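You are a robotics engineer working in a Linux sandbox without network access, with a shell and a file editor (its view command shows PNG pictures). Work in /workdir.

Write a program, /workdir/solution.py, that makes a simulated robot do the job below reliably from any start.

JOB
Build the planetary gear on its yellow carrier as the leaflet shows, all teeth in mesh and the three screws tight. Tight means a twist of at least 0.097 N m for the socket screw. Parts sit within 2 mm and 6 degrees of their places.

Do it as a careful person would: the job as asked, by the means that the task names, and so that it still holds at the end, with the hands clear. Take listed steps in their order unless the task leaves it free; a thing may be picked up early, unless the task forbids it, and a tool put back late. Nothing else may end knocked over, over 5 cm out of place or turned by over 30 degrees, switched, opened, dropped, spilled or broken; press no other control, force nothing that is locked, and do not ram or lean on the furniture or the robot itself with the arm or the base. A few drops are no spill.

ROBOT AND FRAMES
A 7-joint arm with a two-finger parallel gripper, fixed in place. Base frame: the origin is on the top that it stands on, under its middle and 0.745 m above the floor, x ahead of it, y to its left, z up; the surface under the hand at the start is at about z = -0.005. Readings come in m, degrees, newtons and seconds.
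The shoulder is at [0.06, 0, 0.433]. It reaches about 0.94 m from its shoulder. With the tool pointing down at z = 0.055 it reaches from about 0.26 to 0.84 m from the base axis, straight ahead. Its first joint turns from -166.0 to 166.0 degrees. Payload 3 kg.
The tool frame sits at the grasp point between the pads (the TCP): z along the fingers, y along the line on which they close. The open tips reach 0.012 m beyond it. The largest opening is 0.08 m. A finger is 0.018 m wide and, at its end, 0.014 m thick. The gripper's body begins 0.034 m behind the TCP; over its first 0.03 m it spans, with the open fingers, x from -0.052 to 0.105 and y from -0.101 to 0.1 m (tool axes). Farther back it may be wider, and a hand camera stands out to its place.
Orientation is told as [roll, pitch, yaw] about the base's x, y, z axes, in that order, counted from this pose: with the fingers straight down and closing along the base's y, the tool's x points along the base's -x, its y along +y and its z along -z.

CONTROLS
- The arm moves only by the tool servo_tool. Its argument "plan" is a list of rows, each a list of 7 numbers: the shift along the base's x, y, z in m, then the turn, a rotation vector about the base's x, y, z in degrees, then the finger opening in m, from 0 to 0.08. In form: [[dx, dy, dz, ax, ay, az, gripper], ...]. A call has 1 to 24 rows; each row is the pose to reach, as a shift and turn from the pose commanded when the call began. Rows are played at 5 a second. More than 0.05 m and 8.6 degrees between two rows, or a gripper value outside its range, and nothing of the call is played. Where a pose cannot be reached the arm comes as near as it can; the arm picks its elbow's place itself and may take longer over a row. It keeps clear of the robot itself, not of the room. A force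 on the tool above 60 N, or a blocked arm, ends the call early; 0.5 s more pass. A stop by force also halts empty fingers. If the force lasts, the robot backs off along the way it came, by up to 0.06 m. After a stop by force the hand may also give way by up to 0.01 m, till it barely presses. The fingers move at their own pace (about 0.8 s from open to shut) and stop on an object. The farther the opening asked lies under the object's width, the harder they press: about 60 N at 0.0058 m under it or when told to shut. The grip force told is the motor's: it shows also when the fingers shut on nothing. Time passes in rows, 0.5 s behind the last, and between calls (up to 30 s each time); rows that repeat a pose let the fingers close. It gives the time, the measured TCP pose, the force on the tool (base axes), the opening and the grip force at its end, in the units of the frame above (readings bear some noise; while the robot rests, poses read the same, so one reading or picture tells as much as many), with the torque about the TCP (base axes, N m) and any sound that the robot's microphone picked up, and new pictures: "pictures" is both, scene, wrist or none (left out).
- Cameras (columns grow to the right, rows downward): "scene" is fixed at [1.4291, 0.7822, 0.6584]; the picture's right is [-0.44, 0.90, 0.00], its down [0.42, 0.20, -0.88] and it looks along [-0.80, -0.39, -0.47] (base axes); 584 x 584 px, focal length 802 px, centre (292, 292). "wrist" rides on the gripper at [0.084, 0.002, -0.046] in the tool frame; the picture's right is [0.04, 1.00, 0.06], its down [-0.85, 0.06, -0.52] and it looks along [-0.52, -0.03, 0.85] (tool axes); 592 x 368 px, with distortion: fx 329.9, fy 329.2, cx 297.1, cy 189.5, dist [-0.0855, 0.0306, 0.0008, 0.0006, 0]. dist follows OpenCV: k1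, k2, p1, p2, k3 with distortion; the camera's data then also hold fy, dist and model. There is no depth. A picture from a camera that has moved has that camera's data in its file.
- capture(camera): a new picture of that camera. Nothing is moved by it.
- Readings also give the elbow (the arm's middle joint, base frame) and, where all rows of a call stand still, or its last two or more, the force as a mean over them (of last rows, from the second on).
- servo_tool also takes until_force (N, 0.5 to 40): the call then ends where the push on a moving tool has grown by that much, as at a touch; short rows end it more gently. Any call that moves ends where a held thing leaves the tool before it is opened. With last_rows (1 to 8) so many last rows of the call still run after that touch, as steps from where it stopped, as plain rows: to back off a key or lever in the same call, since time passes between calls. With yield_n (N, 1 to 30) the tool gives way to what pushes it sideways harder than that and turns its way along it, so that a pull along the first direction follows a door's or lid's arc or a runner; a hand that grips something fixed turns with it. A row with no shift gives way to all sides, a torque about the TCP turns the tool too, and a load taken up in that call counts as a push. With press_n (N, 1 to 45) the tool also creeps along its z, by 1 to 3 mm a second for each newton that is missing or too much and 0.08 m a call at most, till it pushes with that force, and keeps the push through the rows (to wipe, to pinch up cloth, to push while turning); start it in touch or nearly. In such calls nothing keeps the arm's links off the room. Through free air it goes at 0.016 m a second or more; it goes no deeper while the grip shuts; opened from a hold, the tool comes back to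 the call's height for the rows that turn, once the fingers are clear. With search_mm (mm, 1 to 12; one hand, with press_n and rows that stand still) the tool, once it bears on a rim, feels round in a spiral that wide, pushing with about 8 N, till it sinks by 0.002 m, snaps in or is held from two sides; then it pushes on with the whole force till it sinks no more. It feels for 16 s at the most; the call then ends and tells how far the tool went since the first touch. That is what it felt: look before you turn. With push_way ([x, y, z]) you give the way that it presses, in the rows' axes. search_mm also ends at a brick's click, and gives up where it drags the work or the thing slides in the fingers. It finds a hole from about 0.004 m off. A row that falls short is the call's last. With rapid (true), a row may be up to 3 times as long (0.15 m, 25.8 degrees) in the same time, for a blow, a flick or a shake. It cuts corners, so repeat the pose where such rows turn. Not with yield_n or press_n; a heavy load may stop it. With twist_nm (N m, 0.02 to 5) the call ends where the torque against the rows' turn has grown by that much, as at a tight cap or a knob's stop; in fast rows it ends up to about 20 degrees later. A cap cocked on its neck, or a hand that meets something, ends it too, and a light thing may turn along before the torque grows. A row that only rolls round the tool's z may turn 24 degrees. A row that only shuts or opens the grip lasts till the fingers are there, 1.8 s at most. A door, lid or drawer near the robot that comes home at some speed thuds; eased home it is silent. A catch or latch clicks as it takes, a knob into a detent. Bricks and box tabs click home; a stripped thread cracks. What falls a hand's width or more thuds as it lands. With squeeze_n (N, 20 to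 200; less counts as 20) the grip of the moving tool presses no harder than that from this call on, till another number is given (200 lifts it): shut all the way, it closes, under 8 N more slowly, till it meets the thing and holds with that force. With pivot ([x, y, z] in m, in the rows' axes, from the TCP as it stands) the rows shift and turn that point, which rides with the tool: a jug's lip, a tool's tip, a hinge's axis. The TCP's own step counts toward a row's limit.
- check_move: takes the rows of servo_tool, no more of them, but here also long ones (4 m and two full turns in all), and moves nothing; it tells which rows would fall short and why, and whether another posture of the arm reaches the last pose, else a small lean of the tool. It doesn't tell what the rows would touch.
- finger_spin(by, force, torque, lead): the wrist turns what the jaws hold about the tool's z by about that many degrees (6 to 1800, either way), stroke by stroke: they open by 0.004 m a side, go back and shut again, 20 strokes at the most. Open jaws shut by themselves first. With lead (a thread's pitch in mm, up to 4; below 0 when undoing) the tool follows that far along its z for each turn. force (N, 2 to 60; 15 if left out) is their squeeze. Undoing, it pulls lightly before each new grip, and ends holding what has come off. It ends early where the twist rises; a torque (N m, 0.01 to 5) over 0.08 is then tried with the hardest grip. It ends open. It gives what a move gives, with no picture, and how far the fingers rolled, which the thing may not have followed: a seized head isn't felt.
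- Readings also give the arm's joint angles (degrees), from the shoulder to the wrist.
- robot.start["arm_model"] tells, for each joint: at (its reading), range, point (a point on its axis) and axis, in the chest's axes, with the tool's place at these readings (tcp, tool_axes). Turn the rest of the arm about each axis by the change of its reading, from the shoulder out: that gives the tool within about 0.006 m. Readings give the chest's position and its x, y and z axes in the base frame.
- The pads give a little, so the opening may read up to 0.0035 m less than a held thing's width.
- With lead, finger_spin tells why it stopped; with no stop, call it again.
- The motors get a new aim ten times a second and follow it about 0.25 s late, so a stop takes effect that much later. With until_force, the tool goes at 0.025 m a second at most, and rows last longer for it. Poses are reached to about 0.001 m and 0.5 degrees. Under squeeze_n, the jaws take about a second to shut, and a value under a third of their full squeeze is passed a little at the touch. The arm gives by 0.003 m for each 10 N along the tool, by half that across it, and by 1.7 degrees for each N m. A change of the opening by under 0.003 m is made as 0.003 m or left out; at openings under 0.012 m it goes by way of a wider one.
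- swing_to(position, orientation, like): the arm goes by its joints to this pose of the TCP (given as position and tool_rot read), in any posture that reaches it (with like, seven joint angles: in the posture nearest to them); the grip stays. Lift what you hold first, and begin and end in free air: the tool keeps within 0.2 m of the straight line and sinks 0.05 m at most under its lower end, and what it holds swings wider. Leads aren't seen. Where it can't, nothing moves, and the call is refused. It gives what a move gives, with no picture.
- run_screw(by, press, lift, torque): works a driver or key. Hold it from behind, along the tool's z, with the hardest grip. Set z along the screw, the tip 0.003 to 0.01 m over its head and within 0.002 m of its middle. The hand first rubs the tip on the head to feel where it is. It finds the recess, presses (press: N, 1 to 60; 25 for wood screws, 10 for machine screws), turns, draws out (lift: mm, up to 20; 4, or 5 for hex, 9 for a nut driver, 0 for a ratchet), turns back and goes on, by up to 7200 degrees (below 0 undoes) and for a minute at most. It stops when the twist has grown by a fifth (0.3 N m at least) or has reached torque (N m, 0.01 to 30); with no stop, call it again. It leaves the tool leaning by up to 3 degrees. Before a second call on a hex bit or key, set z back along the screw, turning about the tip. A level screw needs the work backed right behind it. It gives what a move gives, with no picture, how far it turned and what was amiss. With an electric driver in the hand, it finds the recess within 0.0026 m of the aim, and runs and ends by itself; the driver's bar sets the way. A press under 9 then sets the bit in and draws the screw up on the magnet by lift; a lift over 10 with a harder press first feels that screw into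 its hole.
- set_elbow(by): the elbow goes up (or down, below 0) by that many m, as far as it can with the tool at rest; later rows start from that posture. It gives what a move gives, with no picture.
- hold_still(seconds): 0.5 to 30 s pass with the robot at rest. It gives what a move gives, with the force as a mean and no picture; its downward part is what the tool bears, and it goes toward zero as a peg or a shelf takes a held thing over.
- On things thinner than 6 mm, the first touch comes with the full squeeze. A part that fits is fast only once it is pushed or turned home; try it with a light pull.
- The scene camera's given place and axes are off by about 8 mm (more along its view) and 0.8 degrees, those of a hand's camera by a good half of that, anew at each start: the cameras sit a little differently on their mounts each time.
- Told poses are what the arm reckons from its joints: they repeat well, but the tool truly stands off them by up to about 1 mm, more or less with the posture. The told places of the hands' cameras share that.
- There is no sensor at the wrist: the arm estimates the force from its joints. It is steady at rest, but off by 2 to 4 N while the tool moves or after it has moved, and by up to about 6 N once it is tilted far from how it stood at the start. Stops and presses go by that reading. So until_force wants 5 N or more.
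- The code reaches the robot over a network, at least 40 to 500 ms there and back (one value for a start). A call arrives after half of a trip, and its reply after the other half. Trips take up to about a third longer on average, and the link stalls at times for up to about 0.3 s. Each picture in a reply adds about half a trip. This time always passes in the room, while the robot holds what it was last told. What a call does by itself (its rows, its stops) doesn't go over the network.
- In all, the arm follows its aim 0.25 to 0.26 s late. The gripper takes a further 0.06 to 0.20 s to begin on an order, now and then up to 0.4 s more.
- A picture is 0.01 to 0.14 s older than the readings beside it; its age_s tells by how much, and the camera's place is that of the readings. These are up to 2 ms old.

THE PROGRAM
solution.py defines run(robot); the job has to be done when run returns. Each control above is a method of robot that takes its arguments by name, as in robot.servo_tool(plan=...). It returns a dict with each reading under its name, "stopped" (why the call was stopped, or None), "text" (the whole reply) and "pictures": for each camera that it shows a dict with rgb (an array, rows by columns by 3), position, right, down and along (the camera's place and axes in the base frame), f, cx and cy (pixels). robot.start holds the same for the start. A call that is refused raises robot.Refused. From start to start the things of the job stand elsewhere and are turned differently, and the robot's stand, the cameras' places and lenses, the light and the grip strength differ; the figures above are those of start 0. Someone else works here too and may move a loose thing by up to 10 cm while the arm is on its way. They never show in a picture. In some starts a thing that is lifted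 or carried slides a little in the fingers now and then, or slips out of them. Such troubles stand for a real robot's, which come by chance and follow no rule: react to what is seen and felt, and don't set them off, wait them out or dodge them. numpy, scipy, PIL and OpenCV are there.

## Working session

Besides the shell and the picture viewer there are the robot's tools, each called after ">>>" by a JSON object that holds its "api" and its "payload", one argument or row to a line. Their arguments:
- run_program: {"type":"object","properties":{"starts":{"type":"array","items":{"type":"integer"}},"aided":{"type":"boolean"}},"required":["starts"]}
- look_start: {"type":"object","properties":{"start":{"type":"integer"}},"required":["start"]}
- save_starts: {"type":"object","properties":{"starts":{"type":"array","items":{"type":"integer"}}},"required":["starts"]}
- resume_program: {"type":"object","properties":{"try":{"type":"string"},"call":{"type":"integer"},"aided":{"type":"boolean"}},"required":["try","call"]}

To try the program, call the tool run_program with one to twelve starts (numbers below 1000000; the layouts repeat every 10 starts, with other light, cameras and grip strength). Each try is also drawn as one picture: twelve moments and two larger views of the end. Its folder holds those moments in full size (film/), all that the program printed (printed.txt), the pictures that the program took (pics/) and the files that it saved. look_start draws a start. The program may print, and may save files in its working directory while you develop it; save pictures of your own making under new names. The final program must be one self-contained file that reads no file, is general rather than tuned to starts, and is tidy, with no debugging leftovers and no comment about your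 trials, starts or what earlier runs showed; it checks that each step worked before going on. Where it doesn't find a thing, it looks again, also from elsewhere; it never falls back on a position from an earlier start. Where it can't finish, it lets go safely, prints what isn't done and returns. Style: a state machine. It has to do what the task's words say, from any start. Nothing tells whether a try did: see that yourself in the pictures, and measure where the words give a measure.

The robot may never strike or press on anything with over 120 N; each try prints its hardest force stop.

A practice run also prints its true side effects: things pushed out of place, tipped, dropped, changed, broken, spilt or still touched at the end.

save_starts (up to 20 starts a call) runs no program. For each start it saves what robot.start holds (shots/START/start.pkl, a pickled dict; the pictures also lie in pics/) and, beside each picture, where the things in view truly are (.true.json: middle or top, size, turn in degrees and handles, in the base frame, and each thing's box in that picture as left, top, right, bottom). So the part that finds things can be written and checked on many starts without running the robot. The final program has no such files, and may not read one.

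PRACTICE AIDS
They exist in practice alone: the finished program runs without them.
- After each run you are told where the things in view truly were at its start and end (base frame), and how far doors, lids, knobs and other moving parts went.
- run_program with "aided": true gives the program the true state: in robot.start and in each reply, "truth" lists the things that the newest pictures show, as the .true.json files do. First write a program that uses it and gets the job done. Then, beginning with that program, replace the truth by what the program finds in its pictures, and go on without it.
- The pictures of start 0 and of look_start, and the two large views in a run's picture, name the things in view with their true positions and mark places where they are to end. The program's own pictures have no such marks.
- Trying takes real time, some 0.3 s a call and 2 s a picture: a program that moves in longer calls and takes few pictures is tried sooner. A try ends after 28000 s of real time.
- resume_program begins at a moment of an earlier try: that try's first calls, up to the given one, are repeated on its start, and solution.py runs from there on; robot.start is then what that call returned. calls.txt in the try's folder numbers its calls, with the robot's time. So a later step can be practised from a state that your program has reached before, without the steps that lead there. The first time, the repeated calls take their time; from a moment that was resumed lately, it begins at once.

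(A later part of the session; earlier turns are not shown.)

```bash
cd /workdir && cat src/h_job.py
```

```text
# ---------------------------------------------------------------------------- the job

def stirred(pose, reach, part):
    """Poses that press a little below this one while they circle, and rock the teeth of a part that has some."""
    phase = np.arange(1, 25) / 24
    size = reach * np.interp(phase, (0, 0.6, 0.85, 1), (0.4, 1, 1, 0))
    count, radius, _ = part.kind.teeth
    angles = np.degrees(size / (radius * part.unit)) * np.sin(4 * np.pi * phase) if count else 0 * phase
    shifts = heading(1080 * phase) * size[:, None] - np.outer(0.6 + 1.6 * phase, UP * MM)
    return shifted(turned(pose, angles, part.top), shifts)


class Job:
    """The states of the job. Each does one step, checks it and returns the next state."""

    def __init__(self, robot):
        self.robot = robot
        self.bench = Bench(robot)
        self.arm, self.body = self.bench.arm, self.bench.body
        self.home = self.arm.pose[:3]
        self.views = []
        self.calibrated = False
        self.kind = self.number = self.part = None  # what is being fitted, and on which pin
        self.hold = self.pick = self.put = None  # how it is held, and the poses that take and seat it
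        self.rise = 0.0  # how far above its seat the fingers have to let go
        self.proud = np.inf  # how far the head of the screw stands off the keeper
        self.done = set()  # what is fitted and has passed its check
        self.felt = []  # how much higher than seen these parts were felt to be
        self.setbacks = 0  # since the last step that worked
        self.shunned = []  # the grips at these setbacks

    # ---- getting to know the bench

    def find_carrier(self):
        bench = self.bench
        spots = [spot for picture in self.robot.start["pictures"].values() for spot in spot_carrier(View(picture))]
        spots = [spot for _, spot in sorted(spots, key=lambda peak: -peak[0])]
        spots += list(at_height(self.home, BENCH_GUESS + CARRIER_HEIGHT) + spokes(6) * 0.2)
        bench.rise(SURVEY_HEIGHT, 0.1)
        for spot in spots:
            view = bench.look_down_at(spot, 0.405, SURVEY_HEIGHT)
            for _, centre in spot_carrier(view) if view else ():
                found = find_bolt_circle(view, Carrier(centre), 0.03)
                if found:
                    bench.carrier = found[0]
                    self.views = [view] + bench.overview(30, 0.3)
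                    bench.leaflet = bench.leaflet or find_leaflet(self.views, bench.carrier)
                    return self.calibrate_camera
        raise Trouble("the carrier is not found")

    def calibrate_camera(self):
        bench, views = self.bench, []
        centre = bench.carrier.centre
        stands = ((-80, 0, 0.22), (0, 0, 0.19), (0, 35, 0.2), (0, 15, 0.3),
                  (90, 0, 0.2), (180, 0, 0.2), (180, 20, 0.2), (90, 30, 0.2))
        for yaw, pitch, distance in stands:
            yaws = bearing(centre[:2] - SHOULDER) + yaw + np.array([0, -20, 20])
            poses = self.body.aimed_at(centre, distance, poses_at(centre, yaws, [pitch, pitch - 10, pitch + 10]))
            pose = bench.easiest(poses, np.array([0, 1, 1, 1, 2, 2, 1, 2, 2]) / 2, 0.029)
            if pose is not None:
                bench.travel(pose)
                views.append(bench.snap())
        bench.mount, bench.carrier = calibrate(views, bench.carrier)
        bench.cast = colour_cast(views, bench.carrier)
        NOTE("calibrated", bench.mount, bench.carrier, bench.cast)
        rough, bench.leaflet = bench.leaflet, None
        for view in self.views:
            bench.correct(view)
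        bench.leaflet = find_leaflet(self.views, bench.carrier) or rough
        for view in self.views:
            bench.correct(view)
        self.calibrated = True
        return self.find_parts

    def find_parts(self):
        bench, close = self.bench, []
        views, self.views = self.views, []
        for turn, distance, feet in ((30, 0.3, ()), (0, 0.36, (0,)), (15, 0.16, (0, 9, 22, 44))):
            if feet or not views:
                views += bench.overview(turn, distance)
            feet = (0, 9) if self.setbacks else feet
            bench.take_stock(views, feet)
            for part in sorted(bench.loose, key=lambda part: apart(part.top, self.arm.pose)):
                if all(apart(part.top, spot) > 0.075 for spot in close):
                    near = [other.top for other in bench.loose if apart(other.top, part.top) < 0.09]
                    close.append(np.mean(near, axis=0))
                    view = bench.look_down_at(close[-1], 0.27, bench.carrier.bench + 0.17)
                    views += [view] * bool(view)
            complete = bench.take_stock(views, feet)
            screws = np.array([part.top for part in bench.loose if part.kind is SCREW])
            if len(screws) == 3 and apart(screws, screws.mean(axis=0)).max() < 0.045:
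                bench.key = find_key(views, bench.carrier, screws)
            NOTE("key", bench.key, "leaflet", bench.leaflet)
            if complete:
                break
        return self.choose_part

    # ---- planning

    def opening(self, spare):
        return self.kind.grip[0] * self.bench.unit + 2 * spare

    def raised(self, poses):
        """Where the part is off its peg or out of its hole."""
        return shifted(poses, UP * (22 if self.kind is SCREW else 16) * MM)

    def viewing(self, poses):
        """Where the camera has the part in view on the way to these grips."""
        poses = backed_off(poses, 0.055 + 1.2 * self.kind.radius * MM)
        poses[..., 2] = np.maximum(poses[..., 2], self.bench.carrier.bench + TALLEST_PART + TIP)
        return poses

    def above_work(self, pose):
        """The pose lifted until the part is over all that is built, even if it has slid down in the fingers."""
        bench, centre = self.bench, self.bench.carrier.centre
        highest = max(post.top[2] for post in bench.obstacles()
                      if isinstance(post, Post) and apart(post.top, centre) < BOLT_CIRCLE)
        hang = (self.kind.grip[1] - self.kind.seat) * bench.unit
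        return at_height(pose, self.put[2] + highest - centre[2] + hang + 8 * MM)

    def second_stand(self, front):
        """A pose with the hand turned alike that sees the part from another side, as steeply as can be."""
        part = self.part
        sight = front[:3] + tool_axes(front) @ self.body.lens - part.top
        distance = np.linalg.norm(sight)
        slant, side, far = np.reshape(np.meshgrid(range(5, 50, 5), range(0, 360, 30), (0.85, 1.1, 1.4)), (3, -1, 1))
        ways = heading(front[3] + side[:, 0]) * np.sin(np.radians(slant)) + UP * np.cos(np.radians(slant))
        poses = self.body.with_lens_at(part.top + ways * far * distance, np.tile(front, (len(ways), 1)))
        useful = self.body.sees(part.top + spokes(8) * (part.kind.radius + 7) * part.unit, poses)
        useful &= ways @ sight / distance < np.cos(np.radians(20))
        stand = self.bench.easiest(poses, np.where(useful, ((slant / 20) ** 2 + 2 * far)[:, 0], np.inf), 0.01)
        return backed_off(front, 0.05) if stand is None else stand

    def plan_grasp(self, part):
        """The best way to take the part and to put it in, as (cost, hold, pose)."""
        bench, kind = self.bench, part.kind
        obstacles, opening = bench.obstacles(without=part), self.opening(3.5 * MM)
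        twists = {PLANET: (90, -90), RING: (90, -90), KEEPER: range(0, 120, 15)}.get(kind, (0,))
        best = (np.inf, None, None)
        for pitch in (0, 6, -6, 12, -12, 24, 32, 38, 44, 50, 56):
            lean = abs(pitch) / 15
            for twist in twists if lean < best[0] else ():
                hold = Hold(pitch, twist)
                poses = hold.poses(part, bench.carrier.bench + 0.8 * MM)
                stands = (shifted(poses, UP * 2 * MM), self.raised(poses), self.viewing(poses))
                gaps = np.min([self.body.clearance(stand, opening, obstacles) for stand in stands], axis=0)
                cost = lean + np.maximum(bench.strain(poses), bench.strain(stands[2]))
                cost += np.abs(poses[:, 3] - self.arm.pose[3]) / 300
                cost += np.minimum(4, (BODY_GAP - self.body.clearance(poses, opening, ROBOT_BODY, None, BODY_GAP)) / MM)
                for failed in self.shunned:
                    cost += 1.0 * (np.abs(wrap(poses[:, 3] - failed[3])) < 30) + (abs(pitch - failed[4]) < 8)
                cost += np.where(gaps > 1.5 * MM, 5 * MM / np.maximum(gaps, MM), np.inf)
                if cost.min() < best[0]:
                    cost += self.plan_fitting(part, hold)[0]
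                    best = min(best, (cost.min(), hold, poses[cost.argmin()]), key=lambda plan: plan[0])
        return best

    def plan_fitting(self, part, hold):
        """The best pose to let go of the part in its seat, as (cost, pose, how far above the seat)."""
        bench, obstacles = self.bench, self.bench.obstacles(without=part)
        seated = hold.poses(bench.seat(part.kind, self.number))
        strain = bench.strain(seated) + np.abs(seated[:, 3] - self.arm.pose[3]) / 300
        best = (np.inf, None, None)
        for penalty, rise in enumerate(np.array([0, 4, 7, 10, 13] if part.kind is RING else [0, 1, 2]) * MM):
            poses = shifted(seated, UP * rise)
            gaps, sides = (self.body.clearance(shifted(poses, UP * lift), self.opening(2 * MM), obstacles)
                           for lift in (0, 5 * MM))
            cost = strain + penalty / 2 + np.where(gaps > 0.4 * MM, 3 * MM / np.maximum(sides, MM / 2), np.inf)
            best = min(best, (cost.min(), poses[cost.argmin()], rise), key=lambda plan: plan[0])
        return best

    def seated_pose(self, yaw):
        """The pose near that yaw that has the part, as it was gripped, in its seat."""
        seat, count = self.bench.seat(self.kind, self.number), self.kind.teeth[0]
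        turn = yaw - self.pick[3]
        if count:
            turn += wrap(seat.turn - self.part.turn - turn, 360 / count)
        return shifted(turned(self.pick, [turn], self.part.top)[0], seat.top - self.part.top)

    def holds(self):
        return self.bench.load is not None and -3.6 * MM < self.arm.width - self.opening(0) < 1.5 * MM

    def shortfall(self):
        """How much lower the part in the hand has to go."""
        return self.arm.measured[2] - self.put[2] - self.rise

    def may_be_home(self):
        """Whether the part has left the fingers, or is in its seat if it has slid down in them."""
        return self.shortfall() < max(2 * MM, self.kind.grip[1] * self.bench.unit - self.rise) or not self.holds()

    def sticks(self, height):
        """Whether a part that high above its seat has gone on part of the way and may be pushed the rest."""
        way = max(self.kind.entry - self.kind.seat - 6, 5) * self.bench.unit
        return self.kind not in (RING, SCREW) and 2 * MM < height < way

    # ---- one part after the other

    def choose_part(self):
        bench = self.bench
        for kind, number in bench.fitted:
            if (kind, number) not in self.done:
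                self.kind, self.number = kind, number
                return self.reach_screw if kind is SCREW else self.check_seat
        self.kind = bench.next_kind()
        if self.kind is None:
            return self.stand_clear
        self.number = bench.wanted(self.kind)[0]
        parts = [part for part in bench.loose if part.kind is self.kind]
        NOTE("=====", self.kind.name, self.number)
        if not parts:
            bench.mistaken.clear()
            raise Trouble(f"no {self.kind.name} is found")
        in_the_way = [part for part in parts if bench.on_carrier(part.top)]
        plans = [(*self.plan_grasp(part), part) for part in in_the_way or parts]
        cost, self.hold, self.pick, self.part = min(plans, key=lambda plan: plan[0])
        NOTE("plan", cost, self.hold, self.pick)
        if not np.isfinite(cost):
            raise Trouble(f"no way to grip a {self.kind.name} is found")
        return self.look_at_part

    def look_at_part(self):
        bench, part = self.bench, self.part
        front = self.viewing(self.pick)
        views = []
        for pose in (self.second_stand(front), front):
            bench.travel(pose)
            views.append(bench.snap())
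        found = measure(views, part, 7 * MM)
        if not found:
            bench.mistaken.append(part)
            raise Trouble(f"the {part.kind.name} is not where it was")
        part.top, part.turn = found.top, found.turn
        seen_from = self.pick
        cost, self.hold, self.pick = self.plan_grasp(part)
        NOTE("replan", cost, self.hold, self.pick)
        if not np.isfinite(cost):
            raise Trouble(f"no way to grip the {part.kind.name} is found")
        return self.grasp if np.abs(self.pick - seen_from)[3:].max() < 31 else self.look_at_part

    def grasp(self):
        arm, bench, part = self.arm, self.bench, self.part
        arm.opening = self.opening(3.5 * MM)
        arm.go([self.viewing(self.pick)], 0.1)
        over = shifted(self.pick, UP * (part.kind.grip[1] + 5) * MM)
        if not arm.reaches(np.vstack([line(arm.pose, over), line(over, self.pick)])):
            raise Trouble(f"the arm does not reach the {part.kind.name}")
        if arm.feel(over) or arm.feel(self.pick) and arm.measured[2] > self.pick[2] + 1.5 * MM:
            raise Trouble(f"the hand met something at the {part.kind.name}")
        arm.shut(200 if part.kind is RING else 40)
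        NOTE("grasped", arm.width / bench.unit, (arm.measured - self.pick) * [1000, 1000, 1000, 1, 1, 1])
        axes = tool_axes(arm.measured)
        part.top = part.top + axes[:, 1] * ((arm.measured - self.pick)[:3] @ axes[:, 1])
        self.pick = arm.measured
        rim = part.top + spokes(12) * part.kind.radius * part.unit - self.pick[:3]
        bench.load = np.vstack([rim, rim - UP * (part.kind.height + part.kind.grip[1]) * part.unit]) @ axes
        if not self.holds():
            raise Trouble(f"the {part.kind.name} is not in the fingers")
        bench.loose.remove(part)
        if not part.kind.foot:
            bench.bare.append(at_height(part.top, bench.carrier.bench))
        clear = shifted(self.viewing(arm.pose), UP * 0.01)
        arm.go([self.raised(arm.pose)], 0.03)
        arm.go([clear], 0.1)
        return self.carry

    def carry(self):
        cost, self.put, self.rise = self.plan_fitting(self.part, self.hold)
        NOTE("fitting", cost, self.put, self.rise)
        if not np.isfinite(cost):
            raise Trouble(f"no way to fit the {self.kind.name} is found")
        self.bench.look_at_carrier(self.put)
        self.put = self.seated_pose(self.put[3])
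        self.bench.travel(self.above_work(self.put))
        if not self.holds():
            raise Trouble(f"the {self.kind.name} has slipped out")
        return self.insert

    def insert(self):
        """Lowers the part, stirring it lightly wherever it meets the work."""
        arm, kind, seat = self.arm, self.kind, self.bench.seat(self.kind, self.number)
        entry = shifted(self.put, UP * (kind.entry - kind.seat) * seat.unit)
        bottom = shifted(self.put, UP * (self.rise - 1.5 * MM))
        if not arm.feel(shifted(entry, UP * 4 * MM)):
            arm.recentre(0.7)
            if not arm.feel(shifted(entry, -UP * 2.5 * MM)):
                arm.feel(bottom, 12)
        NOTE("inserted", True, (arm.measured - self.put) * [1000, 1000, 1000, 1, 1, 1])
        reaches = [1.3 * MM, 1.3 * MM, 2 * MM, 2.7 * MM]
        while reaches and self.shortfall() > 2 * MM and self.holds():
            height = arm.measured[2]
            arm.play(stirred(at_height(self.put, height), reaches[0], seat))
            if arm.measured[2] < height - 1.2 * MM and self.shortfall() > 0:
                arm.feel(bottom, 12)
            if arm.measured[2] > height - 3 * MM:
                reaches.pop(0)
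            NOTE("inserted", True, (arm.measured - self.put) * [1000, 1000, 1000, 1, 1, 1])
        if self.holds() and self.sticks(self.shortfall()):
            return self.push_home
        if self.may_be_home():
            return self.release
        raise Trouble(f"the {kind.name} does not go in")

    def push_home(self):
        self.arm.push(self.put)
        NOTE("pushed", (self.arm.measured - self.put) * [1000, 1000, 1000, 1, 1, 1])
        return self.release

    def release(self):
        arm, bench = self.arm, self.bench
        arm.jaws(self.opening(2 * MM))
        bench.load = None
        bench.fitted.append((self.kind, self.number))
        arm.go([self.above_work(arm.pose)], 0.06)
        arm.opening = WIDE_OPEN
        return self.choose_part

    def upright_over(self, point, turn):
        """The easier of the two upright poses that have the tips on a point, closing across that bearing."""
        poses = poses_at(point + UP * TIP, [turn, turn + 180], [0])
        cost = np.max([self.bench.strain(poses + (0, 0, 0, side * STROKE / 2, 0, 0)) for side in (-1, 0, 1)], axis=0)
        cost += np.abs(poses[:, 3] - self.arm.pose[3]) / 300
        if not np.isfinite(cost.min()):
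            raise Trouble("the work is out of reach")
        return poses[cost.argmin()]

    def touch(self, pose, opening, doubt):
        """Comes down to a pose, pushing home what sticks; tells how far above it the finger tips bear."""
        arm, over = self.arm, shifted(pose, UP * (doubt + 10 * MM))
        arm.jaws(opening)
        self.bench.travel(over)
        touched = arm.feel(shifted(pose, -UP * 5 * MM))
        if self.sticks(arm.measured[2] - pose[2]):
            arm.push(pose)
            NOTE("pushed", (arm.measured - pose) * [1000, 1000, 1000, 1, 1, 1])
        if arm.jolted:
            touched = arm.feel(shifted(pose, -UP * 5 * MM))
        excess = arm.measured[2] - pose[2] if touched else -np.inf
        arm.go([over], 0.06)
        return excess

    def check_seat(self):
        """Presses on the part and feels whether it is down in its seat."""
        bench, kind = self.bench, self.kind
        seat = bench.seat(kind, self.number)
        bench.look_at_carrier(self.upright_over(seat.top, seat.turn))
        seat = bench.seat(kind, self.number)
        turns, out = (seat.turn + 120 * np.arange(3), RING.radius - 4) if kind is RING else ([seat.turn], 0)
        excess = [self.touch(self.upright_over(seat.top + heading(turn) * out * seat.unit, turn),
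                             kind.grip[2] * seat.unit, (kind.entry - kind.seat) * seat.unit) for turn in turns]
        NOTE("seat", np.array(excess) / MM)
        usual, slack = (np.median(self.felt), 1.8 * MM) if self.felt else (0.3 * MM, 2.2 * MM)
        if np.abs(np.array(excess) - usual).max() > slack:
            bench.fitted.remove((kind, self.number))
            if max(excess) > usual:
                bench.loose.append(replace(seat, top=seat.top + UP * np.mean(np.maximum(excess, 0)), doubt=4 * MM))
            raise Trouble(f"the {kind.name} is not in its seat")
        self.felt += excess
        return self.succeed

    def succeed(self):
        self.done.add((self.kind, self.number))
        self.setbacks, self.shunned = 0, []
        self.bench.rise(self.bench.carrier.bench + 0.11, 0.08)
        self.arm.jaws(WIDE_OPEN)
        return self.choose_part

    # ---- the screws

    def reach_screw(self):
        """Feels the keeper beside the screw, so that the fingers can work just clear of it."""
        bench = self.bench
        seat = bench.seat(SCREW, self.number)
        bench.look_at_carrier(self.upright_over(seat.top, seat.turn))
        seat = bench.seat(SCREW, self.number)
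        stand = self.upright_over(at_height(seat.top, bench.carrier.centre[2] + SCREW.entry * seat.unit), seat.turn)
        excess = self.touch(stand, self.opening(2.3 * MM), 10 * MM)
        NOTE("keeper", excess / MM)
        if abs(excess) > 4 * MM:
            raise Trouble("the fingers do not get down to the keeper")
        self.put = shifted(stand, UP * excess)
        self.proud = np.inf
        return self.gauge_screw

    def gauge_screw(self):
        """Feels how far the head still stands off the keeper."""
        arm, head = self.arm, SCREW_HEAD * self.bench.carrier.scale
        over = shifted(self.put, UP * (head + 10 * MM))
        arm.go([at_height(arm.pose, over[2]), over], 0.06)
        arm.shut(20)
        arm.feel(shifted(self.put, UP * (head - 3 * MM)), 6)
        before, self.proud = self.proud, arm.measured[2] - self.put[2] - head
        NOTE("proud", self.proud / MM)
        arm.go([shifted(self.put, UP * (head + self.proud + 3 * MM))], 0.06)
        arm.jaws(self.opening(2.3 * MM))
        if self.proud < -2 * MM:
            self.bench.fitted.remove((SCREW, self.number))
            raise Trouble("the screw is not in its hole")
        if self.proud > max(1.1 * MM, before - 0.3 * MM):
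            raise Trouble("the screw does not go down")
        if arm.feel(shifted(self.put, UP * 1.7 * MM)):
            raise Trouble("the fingers met something at the screw")
        return self.run_down if self.proud > 1.1 * MM else self.tighten

    def strokes_for(self, depth, length):
        """How many whole strokes of that length sink the screw by that depth."""
        return int(depth / (SCREW_LEAD * self.bench.carrier.scale) * 360 / length)

    def stroke(self, middle, length, squeeze, count=1):
        """Turns the wrist back, shuts the fingers on the screw, turns it and opens them."""
        arm, wide = self.arm, self.opening(2.3 * MM)
        angles = np.tile([-1, 1, 3, 3, 3, 1, -1, -3, -3, -3], count) * length / 6
        stopped = arm.play(turned(middle, angles), np.tile([wide] * 4 + [0] * 5 + [wide], count), squeeze_n=squeeze)
        if stopped or apart(arm.measured, arm.pose) > 2.5 * MM:
            raise Trouble("the fingers met something at the screw")

    def run_down(self):
        """Turns the screw with a light grip until its head is nearly down."""
        middle = self.arm.pose
        for _ in range(self.strokes_for(self.proud - 0.25 * MM, 2 * STROKE)):
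            self.stroke(middle, STROKE, 20, 2)
        return self.gauge_screw

    def resists(self, middle):
        """A slow stroke with the hardest grip; tells whether the wrist felt the twist of a tight screw."""
        arm, way = self.arm, turned(middle, np.linspace(0.5, -0.5, 11) * HARD_STROKE)
        arm.go(way[:1])
        arm.shut(200)
        stopped = arm.play(way, twist_nm=TIGHT)
        arm.jaws(self.opening(2.3 * MM))
        arm.go(way[-1:])
        if stopped and "torque" not in stopped:
            raise Trouble("the fingers met something at the screw")
        return bool(stopped)

    def tighten(self):
        """More hard strokes than the gap takes, until the wrist feels the twist or the whole work turns along."""
        bench, middle = self.bench, shifted(self.put, UP * 0.8 * MM)
        self.arm.go(turned(middle, [-HARD_STROKE / 2]))
        first = bench.snap()
        TRUE(self, "before")
        for left in range(self.strokes_for(max(self.proud, 0) + 0.65 * MM, HARD_STROKE), -15, -1):
            if left > 0:
                self.stroke(middle, HARD_STROKE, 200)
            firm = left <= 0 and self.resists(middle)
            dragged = turn_between(first, bench.snap(), bench.carrier, middle[:3])
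            TRUE(self, firm or left > 0, dragged)
            if firm or dragged < -2:
                bench.carrier.centre = swung(bench.carrier.centre, dragged, middle[:3])
                bench.carrier.turn += dragged
                TRUE(self, "end")
                return self.succeed
        raise Trouble("the screw does not get tight")

    # ---- when a step has not worked

    def back_away(self):
        if self.bench.carrier:
            self.bench.rise(max(self.bench.carrier.bench + 0.18, self.arm.pose[2] + 0.01), 0.06)

    def resting_pose(self):
        """Where to set the part down: on a bare spot if it came off a peg, else where it was."""
        bench, kind = self.bench, self.kind
        for spot in bench.bare if kind.foot and kind is not SCREW else ():
            poses = self.hold.poses(replace(self.part, top=spot + UP * kind.height * bench.unit), spot[2])
            gaps = self.body.clearance(shifted(poses, UP * 5 * MM), self.opening(3.5 * MM), bench.obstacles())
            cost = bench.strain(poses) + np.abs(poses[:, 3] - self.arm.pose[3]) / 300
            cost[gaps < 3 * MM] = np.inf
            if np.isfinite(cost.min()) and all(apart(part.top, spot) > 0.04 for part in bench.loose):
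                return poses[cost.argmin()]
        return self.pick

    def let_go(self):
        """Sets down what is in the hand, and gets the hand clear."""
        arm, bench = self.arm, self.bench
        if self.holds():
            self.back_away()
            rest = self.resting_pose()
            bench.travel(self.viewing(rest))
            arm.feel(self.raised(rest))
            if arm.feel(shifted(rest, -UP * MM)) and self.kind is SCREW and arm.measured[2] > rest[2] + 4 * MM:
                arm.play([arm.pose] * 2, press_n=9, search_mm=4, push_way=[0, 0, -1])
        if bench.load is not None:
            arm.jaws(max(arm.width + 4 * MM, self.opening(2 * MM)))
        bench.load = None
        self.back_away()
        arm.jaws(WIDE_OPEN)

    def recover(self):
        """Gets clear and looks again. A part in the hand gets a second go before it is gripped anew."""
        if self.holds() and self.setbacks % 2:
            self.back_away()
        else:
            self.shunned += [] if self.pick is None else [self.pick]
            self.let_go()
        return self.find_carrier_again if self.calibrated else self.find_carrier

    def find_carrier_again(self):
        bench = self.bench
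        for shift in (0, *spokes(4) * 0.1):
            view = bench.look_down_at(bench.carrier.centre + shift, 0.32, bench.carrier.bench + 0.17)
            if view and bench.sight_carrier(view, 0.13):
                return self.carry if self.holds() else self.find_parts
        raise Trouble("the carrier is not found")

    # ---- the end

    def stand_clear(self):
        self.let_go()

    def undone(self):
        counts = {kind: sum((kind, number) not in self.done for number in range(kind.count)) for kind in ORDER}
        return [f"{count} x {kind.name} not {'tight' if kind is SCREW else 'fitted'}"
                for kind, count in counts.items() if count]


def run(robot):
    job = Job(robot)
    state, reason = job.find_carrier, None
    while state:
        try:
            state = state()
        except (Trouble, robot.Refused) as trouble:
            NOTE("TROUBLE", trouble)
            job.setbacks, reason = job.setbacks + 1, trouble
            state = job.recover if job.setbacks < 7 else job.stand_clear if job.setbacks < 9 else None
    if job.undone():
        print(f"Not done, because {reason}:", "; ".join(job.undone()))
```

```bash
cd /workdir && cat src/e_parts.py src/e_tleaf.py
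```

```text
# ---------------------------------------------------------------------------- the loose parts

RED, BLUE, DARK, COOL = (1, 0, 0), (0, 0, 1), (-1, 0, 0), (-1, 0, 1)
LIGHTER, DARKER = (0.5, 0.5, 0.5), (-0.5, -0.5, -0.5)
BRASSY = ((1, 0, 0), (1, 0, -1))
GREY = (-0.3, 0.22)
ALL, FAR, NEAR = 0, 1, -1


@dataclass(frozen=True)
class Kind:
    """A kind of part. Lengths are nominal, in mm; depths count down from its top.

    A cue (mix, a, b, enough) says that a mix of colours is stronger on circle a than on circle b
    or, with no mix, that they differ. A circle is a radius, or a radius and a depth.
    An edge (radius, depth, mix, side) is a circle where the mix rises outward.
    """
    name: str
    count: int
    radius: float
    height: float
    foot: float  # how high above the bench it is laid out
    seat: float  # how high above the carrier's face its foot belongs
    entry: float  # the height at which its foot first meets the work
    grip: tuple  # the width between the pads, how deep the tips go, and the opening to press on its top
    warmth: tuple  # the range of red over blue on the first circle of its cues
    cues: tuple
    edges: tuple
    teeth: tuple = (0, 0, 0)  # their number, and the circle on which they show

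    @property
    def central(self):
        return self.count == 1


BUTTON = Kind(
    "thrust button", 1, radius=10, height=8, foot=0, seat=-4, entry=0, grip=(20, 5, 0), warmth=GREY,
    cues=((BLUE, 8, 13, 0.5), (BLUE, 3, 19, 0.45)),
    edges=((9.9, 0.7, DARKER, ALL),))
WASHER = Kind(
    "thrust washer", 3, radius=15, height=4, foot=18, seat=0, entry=36, grip=(30, 4.5, 18), warmth=(0.3, 3),
    cues=((BRASSY, 9, 5.2, 0.3), (BRASSY, 13, 5.2, 0.3), (None, 13, 17, 0.3)),
    edges=((14.7, 0.7, None, ALL), (6.9, 0.7, RED, ALL)))
BEARING = Kind(
    "needle bearing", 3, radius=9, height=20, foot=9, seat=4, entry=36, grip=(18, 12, 14.5), warmth=(0.35, 3),
    cues=((RED, 7.6, 4, 0.7), (None, 7.8, 11, 0.2)),
    edges=((6.6, 0.2, RED, ALL),))
PLANET = Kind(
    "planet gear", 3, radius=21, height=20, foot=9, seat=4, entry=36, grip=(41.5, 11, 24), warmth=GREY,
    cues=((BLUE, 12.5, 7.5, 0.8), (BLUE, 14.5, 23, 0.5)),
    edges=((10.5, 0, LIGHTER, ALL), (9.4, 1.2, LIGHTER, ALL)), teeth=(15, 17.5, 0.5))
SUN = Kind(
    "sun gear", 1, radius=17.5, height=62.5, foot=0, seat=4, entry=24, grip=(16, 20, 0), warmth=GREY,
    cues=((COOL, 4, (26, 42.5), 0.15), (COOL, (11, 42.5), (22, 42.5), 0.15), (None, (11, 42.5), (19, 42.5), 0.3)),
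    edges=((6.05, 0, None, ALL), (8, 2, None, ALL)), teeth=(12, 13.8, 43))
RING = Kind(
    "ring gear", 1, radius=62.7, height=24, foot=0, seat=0, entry=24, grip=(12, 19, 0), warmth=GREY,
    cues=((COOL, 59, 70, 0.2), (COOL, 59, 45, 0.2), (BLUE, 59, 50, 0.3)),
    edges=((62.1, 0, (0.6, 0, -1), ALL),), teeth=(42, 53.8, 0.5))
COLLAR = Kind(
    "spacer collar", 3, radius=12, height=8, foot=18, seat=24, entry=36, grip=(24, 7, 16), warmth=GREY,
    cues=((DARK, 9, 18, 0.4), (COOL, 9, 18, 0.25), (COOL, 9, 1.5, 0.2)),
    edges=((12, 0.7, (1, 0, -0.5), FAR), (12, 7.3, (1, 0, -0.5), NEAR)))
KEEPER = Kind(
    "keeper plate", 1, radius=46, height=22, foot=0, seat=33, entry=66.5, grip=(32, 11, 21), warmth=(-3, -0.4),
    cues=((BLUE, 12, 6, 0.5), (COOL, 12, (52, 13), 0.4)),
    edges=((8.35, 0, BLUE, ALL),), teeth=(3, 34, 13.2))
SCREW = Kind(
    "socket screw", 3, radius=5, height=26, foot=5.5, seat=27.7, entry=41.8, grip=(10, 5.3, 0), warmth=(-0.3, 0.45),
    cues=((DARK, 3, 8, 0.6), (DARK, 3, 16, 0.7), (COOL, 3, 7.5, 0.2), (COOL, 3, 14, 0.15)),
    edges=((5, 0.4, LIGHTER, FAR), (5, 5.9, LIGHTER, NEAR)))
ORDER = (BUTTON, WASHER, BEARING, PLANET, SUN, RING, COLLAR, KEEPER, SCREW)


@dataclass(eq=False)
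class Part:
    kind: Kind
    top: np.ndarray
    unit: float  # the true length of a nominal mm
    turn: float = 0.0  # the bearing of a tooth or arm
    doubt: float = 2 * MM  # about its height

    def shape(self):
        kind, top, unit = self.kind, self.top, self.unit
        if kind is SUN:
            return [Post(top, 8 * unit), Post(top - UP * 42.5 * unit, kind.radius * unit)]
        if kind is KEEPER:
            return [Post(top, 16 * unit), Post(top - UP * 13.2 * unit, kind.radius * unit)]
        return [Post(top, kind.radius * unit, 50 * unit if kind is RING else -1.0)]


def likeness(view, kind, unit, tops):
    """How much each place looks like the top of such a part, from 0 to 1."""
    alive = np.arange(len(tops))

    def ring(circle):
        radius, depth = np.append(circle, 0)[:2]
        return view.colours(tops[alive] + (spokes(12)[:, None] * radius - UP * depth) * unit)

    def mean(values):
        return np.nansum(values, axis=0) / np.maximum(np.isfinite(values).sum(axis=0), 8)

    warmth = -mean(ring(kind.cues[0][1]) @ COOL)
    score = np.clip(1 + np.minimum(warmth - kind.warmth[0], kind.warmth[1] - warmth) / 0.25, 0, 1)
    for mix, first, second, enough in kind.cues:
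        alive = np.flatnonzero(score > 0.1)
        score[alive] *= mean(np.clip(mixed(ring(first) - ring(second), mix) / enough, -0.5, 1))
    return score * (score > 0.1)


def search(views, kind, unit, centre, reach):
    """Likely tops of such parts on the level of a point, as (score, point), the best first."""
    total, weight = 0.0, 0.0
    for view in views:
        plan = Plan(view, centre, reach, 1.25 * MM)
        window = (int(2 * kind.radius * unit / plan.step) + 7,) * 2
        seen = cv2.blur(np.isfinite(plan.colours[..., 0]).astype(np.float32), window)
        spread = cv2.morphologyEx(cv2.patchNaNs(plan.colours), cv2.MORPH_GRADIENT, np.ones(window))
        shown = seen > 0.6
        busy = shown & (np.maximum.reduce(cv2.split(spread)) > 0.4)
        score, worth = np.zeros((2, *seen.shape), np.float32)
        batches = np.array_split(plan.points[busy], busy.sum() // BATCH + 1)
        score[busy] = np.concatenate([likeness(view, kind, unit, tops) for tops in batches])
        sight = view.place - plan.points[shown]
        worth[shown] = seen[shown] ** 4 * (0.4 * sight[:, 2] / (sight ** 2).sum(axis=1)) ** 2
        total, weight = total + worth * cv2.dilate(score, np.ones((3, 3))), weight + worth
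    return plan.peaks(cv2.GaussianBlur(total / (weight + 0.1), (0, 0), 0.7), 0.2, kind.radius * unit, 12)


def sharpest_top(views, part, reach):
    """The place near the part's at which its round edges have the most contrast."""
    ticks = np.arange(-reach, reach + 0.1 * MM, 0.5 * MM)
    heights = np.linspace(-2, 2, 2 * round(2.5 * part.doubt / MM) + 1) * part.doubt
    shifts = np.stack(np.meshgrid(ticks, ticks, heights), axis=-1).reshape(-1, 3)
    score = -0.01 * np.abs(shifts[:, 2] / part.doubt)
    for view in views:
        for radius, depth, mix, side in part.kind.edges:
            ways = spokes(32)[side * spokes(32) @ (part.top - view.place) >= 0, None]
            rim = part.top + shifts + (ways * radius - UP * depth) * part.unit
            change = mixed(view.colours(rim + ways * 0.7 * MM) - view.colours(rim - ways * 0.7 * MM), mix)
            score = score + np.tanh(np.nan_to_num(change) / 0.5).mean(axis=0)
    return part.top + shifts[score.argmax()]


def fit_edges(views, part, top, slack):
    """The top that suits the edge points near a guess, and the least share of a circle that agrees in a view.

    The arm reckons a little differently in each posture, so the first view may give way sideways to the second.
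    """
    parallax = views[0].to_height(top, 1.0) - views[1].to_height(top, 1.0)
    traces = []
    for view, give in zip(views, (heading(bearing(parallax) + 90), 0)):
        for radius, depth, mix, side in part.kind.edges:
            centre = top - UP * depth * part.unit
            points = trace_circle(view, centre, radius * part.unit, slack, mix, 72)
            away = np.cos(np.radians(bearing(points - centre) - bearing(points - view.place)))
            traces.append((view, give, points[side * away >= 0], radius * part.unit, depth * part.unit))

    def misses(values):
        return [apart(view.to_height(points, values[2] - depth) + give * values[4], values) - radius - values[3]
                for view, give, points, radius, depth in traces]

    def robust_misses(values):
        off = np.concatenate(misses(values)) / (0.2 * MM)
        doubts = [2 * (values[2] - part.top[2]) / part.doubt, values[3] / (0.04 * MM), values[4] / (0.25 * MM)]
        return np.append(np.sign(off) * np.sqrt(np.log1p(off ** 2)), doubts)

    fit = least_squares(robust_misses, np.append(top, (0, 0)), x_scale=MM)
    hits = np.reshape([(np.abs(miss) < 0.35 * MM).sum() for miss in misses(fit.x)], (len(views), -1))
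    return fit.x[:3], hits.sum(axis=1).min() / 72


def measure(views, part, reach):
    """The part where its round edges lie in two close views, or None if it is not there."""
    kind, unit, top = part.kind, part.unit, sharpest_top(views, part, reach)
    for slack in (1.5 * MM, 1.3 * MM):
        top, support = fit_edges(views, part, top, slack)
    alike = max(likeness(view, kind, unit, top[None])[0] for view in views)
    turn, clarity = (arm_bearing if kind is KEEPER else tooth_bearing)(views, kind, unit, top)
    NOTE("measure", kind.name, top, "moved", (top - part.top) / MM, "alike", round(alike, 2), "support", round(support, 2), round(turn, 1), round(clarity, 2))
    known = clarity > 0.3 if kind.teeth[0] else alike > 0.2
    if support < 0.35 or not known or abs(top[2] - part.top[2]) > 2.5 * part.doubt:
        return None
    return replace(part, top=top, turn=turn)


def arm_bearing(views, kind, unit, top):
    """The bearing of one of the keeper's screw holes, and how clearly the three show, from 0 to 1."""
    _, radius, depth = kind.teeth
    angles = np.arange(0, 120, 0.2)
    holes = top - UP * depth * unit + heading(angles + [[0], [120], [240]]) * radius * unit
    inner, outer = (holes + spokes(16)[:, None, None] * size * unit for size in (2.9, 4.5))
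    contrast = np.concatenate([(view.colours(outer) - view.colours(inner))[..., 2] for view in views])
    score = ndimage.gaussian_filter1d(np.nan_to_num(contrast).mean(axis=(0, 1)), 3, mode="wrap")
    return angles[score.argmax()], min(score.max() / 0.5, 1)


def tooth_bearing(views, kind, unit, top):
    """The bearing of one tooth, and how clearly the teeth show, from 0 to 1."""
    count, radius, depth = kind.teeth
    if not count:
        return 0.0, 1.0
    angles = np.arange(0, 360, 0.5)
    circles = top - UP * depth * unit + heading(angles) * (radius + np.linspace(-1, 1, 5))[:, None, None] * unit
    wave, power = 0, 1e-9
    for view in views:
        shade = view.colours(circles).mean(axis=0) @ BLUE
        seen = np.isfinite(shade)
        shade = np.nan_to_num(shade)
        trend, cover = ndimage.uniform_filter1d([shade, seen], len(angles) // count, mode="wrap")
        ripple = (shade - trend) * (cover > 0.999)
        wave, power = wave + ripple @ np.exp(1j * count * np.radians(angles)), power + np.abs(ripple).sum()
    return np.angle(wave, deg=True) / count, abs(wave) / power


# ---------------------------------------------------------------------------- what stands in the way

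def find_leaflet(views, carrier):
    """The leaflet's stand: a light sheet that leans back from an edge on the bench.

    A guess is the middle of that edge (x, y), its bearing and the sheet's size.
    """
    # Places on the outline, the way into the sheet there, and whether an edge belongs there.
    outline = np.array([(u, 0, 0, 1, 1) for u in np.linspace(-0.47, 0.47, 11)]
                       + [(side / 2, v, -side, 0, 1) for side in (-1, 1) for v in (0.08, 0.2, 0.35, 0.5)]
                       + [(side * u, 0, 0, 1, -1) for side in (-1, 1) for u in (0.53, 0.56, 0.6)])

    def axes_of(guesses):
        back, slope = heading(guesses[:, 2] + 90), np.radians(LEAFLET_SLOPE)
        return np.stack([heading(guesses[:, 2]), back * np.cos(slope) + UP * np.sin(slope)], axis=1)

    def fitness(guesses, margin):
        feet = np.insert(guesses[:, :2], 2, carrier.bench, axis=1)[:, None]
        rim = outline[:, :2] * LEAFLET_SIZE[:2] * guesses[:, 3, None, None]
        inside, outside = (feet + (rim + outline[:, 2:4] * way) @ axes_of(guesses) for way in (margin, -margin))
        total, count = 0, 0.2
        for view in views:
            sheet, beside = view.colours(inside), view.colours(outside)
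            light = np.clip((sheet - beside)[..., 2] / 0.45, 0, 1) * (np.ptp(sheet, axis=-1) < 0.3)
            total, count = total + np.nan_to_num(light), count + np.isfinite(light)
        return total / count @ outline[:, 4] / (outline[:, 4] > 0).sum()

    ticks = np.arange(-0.5, 0.5, 0.02)
    guesses = np.array([(*(carrier.centre[:2] + (x, y)), np.degrees(np.arctan2(y, x)) + turn, size)
                        for x in ticks for y in ticks if 0.1 < np.hypot(x, y) < 0.5
                        for turn in range(-150, -29, 5) for size in (0.95, 1.1)])
    steps = np.array(np.meshgrid(*[(0, -1, 1)] * 4)).reshape(4, -1).T * (0.5, 0.5, 200, 2.5)
    for margin in np.array([14, 11, 9, 7, 6, 5, 4, 4]) * MM:
        score = np.concatenate([fitness(batch, margin) for batch in np.array_split(guesses, len(guesses) // 4000 + 1)])
        best = guesses[np.argsort(-score)[:8]]
        slid = [(*(best[0, :2] + heading(best[0, 2])[:2] * shift), best[0, 2], size)
                for shift in np.arange(-0.08, 0.08, 0.004) for size in np.arange(0.8, 1.3, 0.02)]
        guesses = np.vstack([*(best[:, None] + steps * margin), slid])
    if score.max() < 0.4:
        return None
    across, upward = axes_of(best)[0]
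    axes = np.column_stack([across, upward, np.cross(upward, across)])
    half = LEAFLET_SIZE * best[0, 3] / 2
    return Box(np.append(best[0, :2], carrier.bench) + axes @ (half * (0, 1, 1)), half + 4 * MM, axes)


def find_key(views, carrier, screws):
    """The shape of the key, which stands with its red handle at one end of the row of screws."""
    unit = carrier.scale * MM
    middle = np.append(np.mean(screws, axis=0)[:2], carrier.bench)
    row = bearing(np.linalg.svd(screws[:, :2] - middle[:2])[2][0])
    axes = np.column_stack([heading(row), heading(row + 90), UP])

    def redness(handle):
        bar = handle + np.linspace(-0.7, 0.7, 9)[:, None] * axes[:, 1] * KEY_HANDLE[1] * unit
        return np.nanmedian([view.colours(bar) @ (1, -1, 0) for view in views] + [np.zeros(9)])

    handle = max((middle + axes @ (side * KEY_OFFSET, 0, KEY_HEIGHT) * unit for side in (1, -1)), key=redness)
    return [Post(handle, 10 * unit), Box(handle, np.array(KEY_HANDLE) * unit + 3 * MM, axes)]
```

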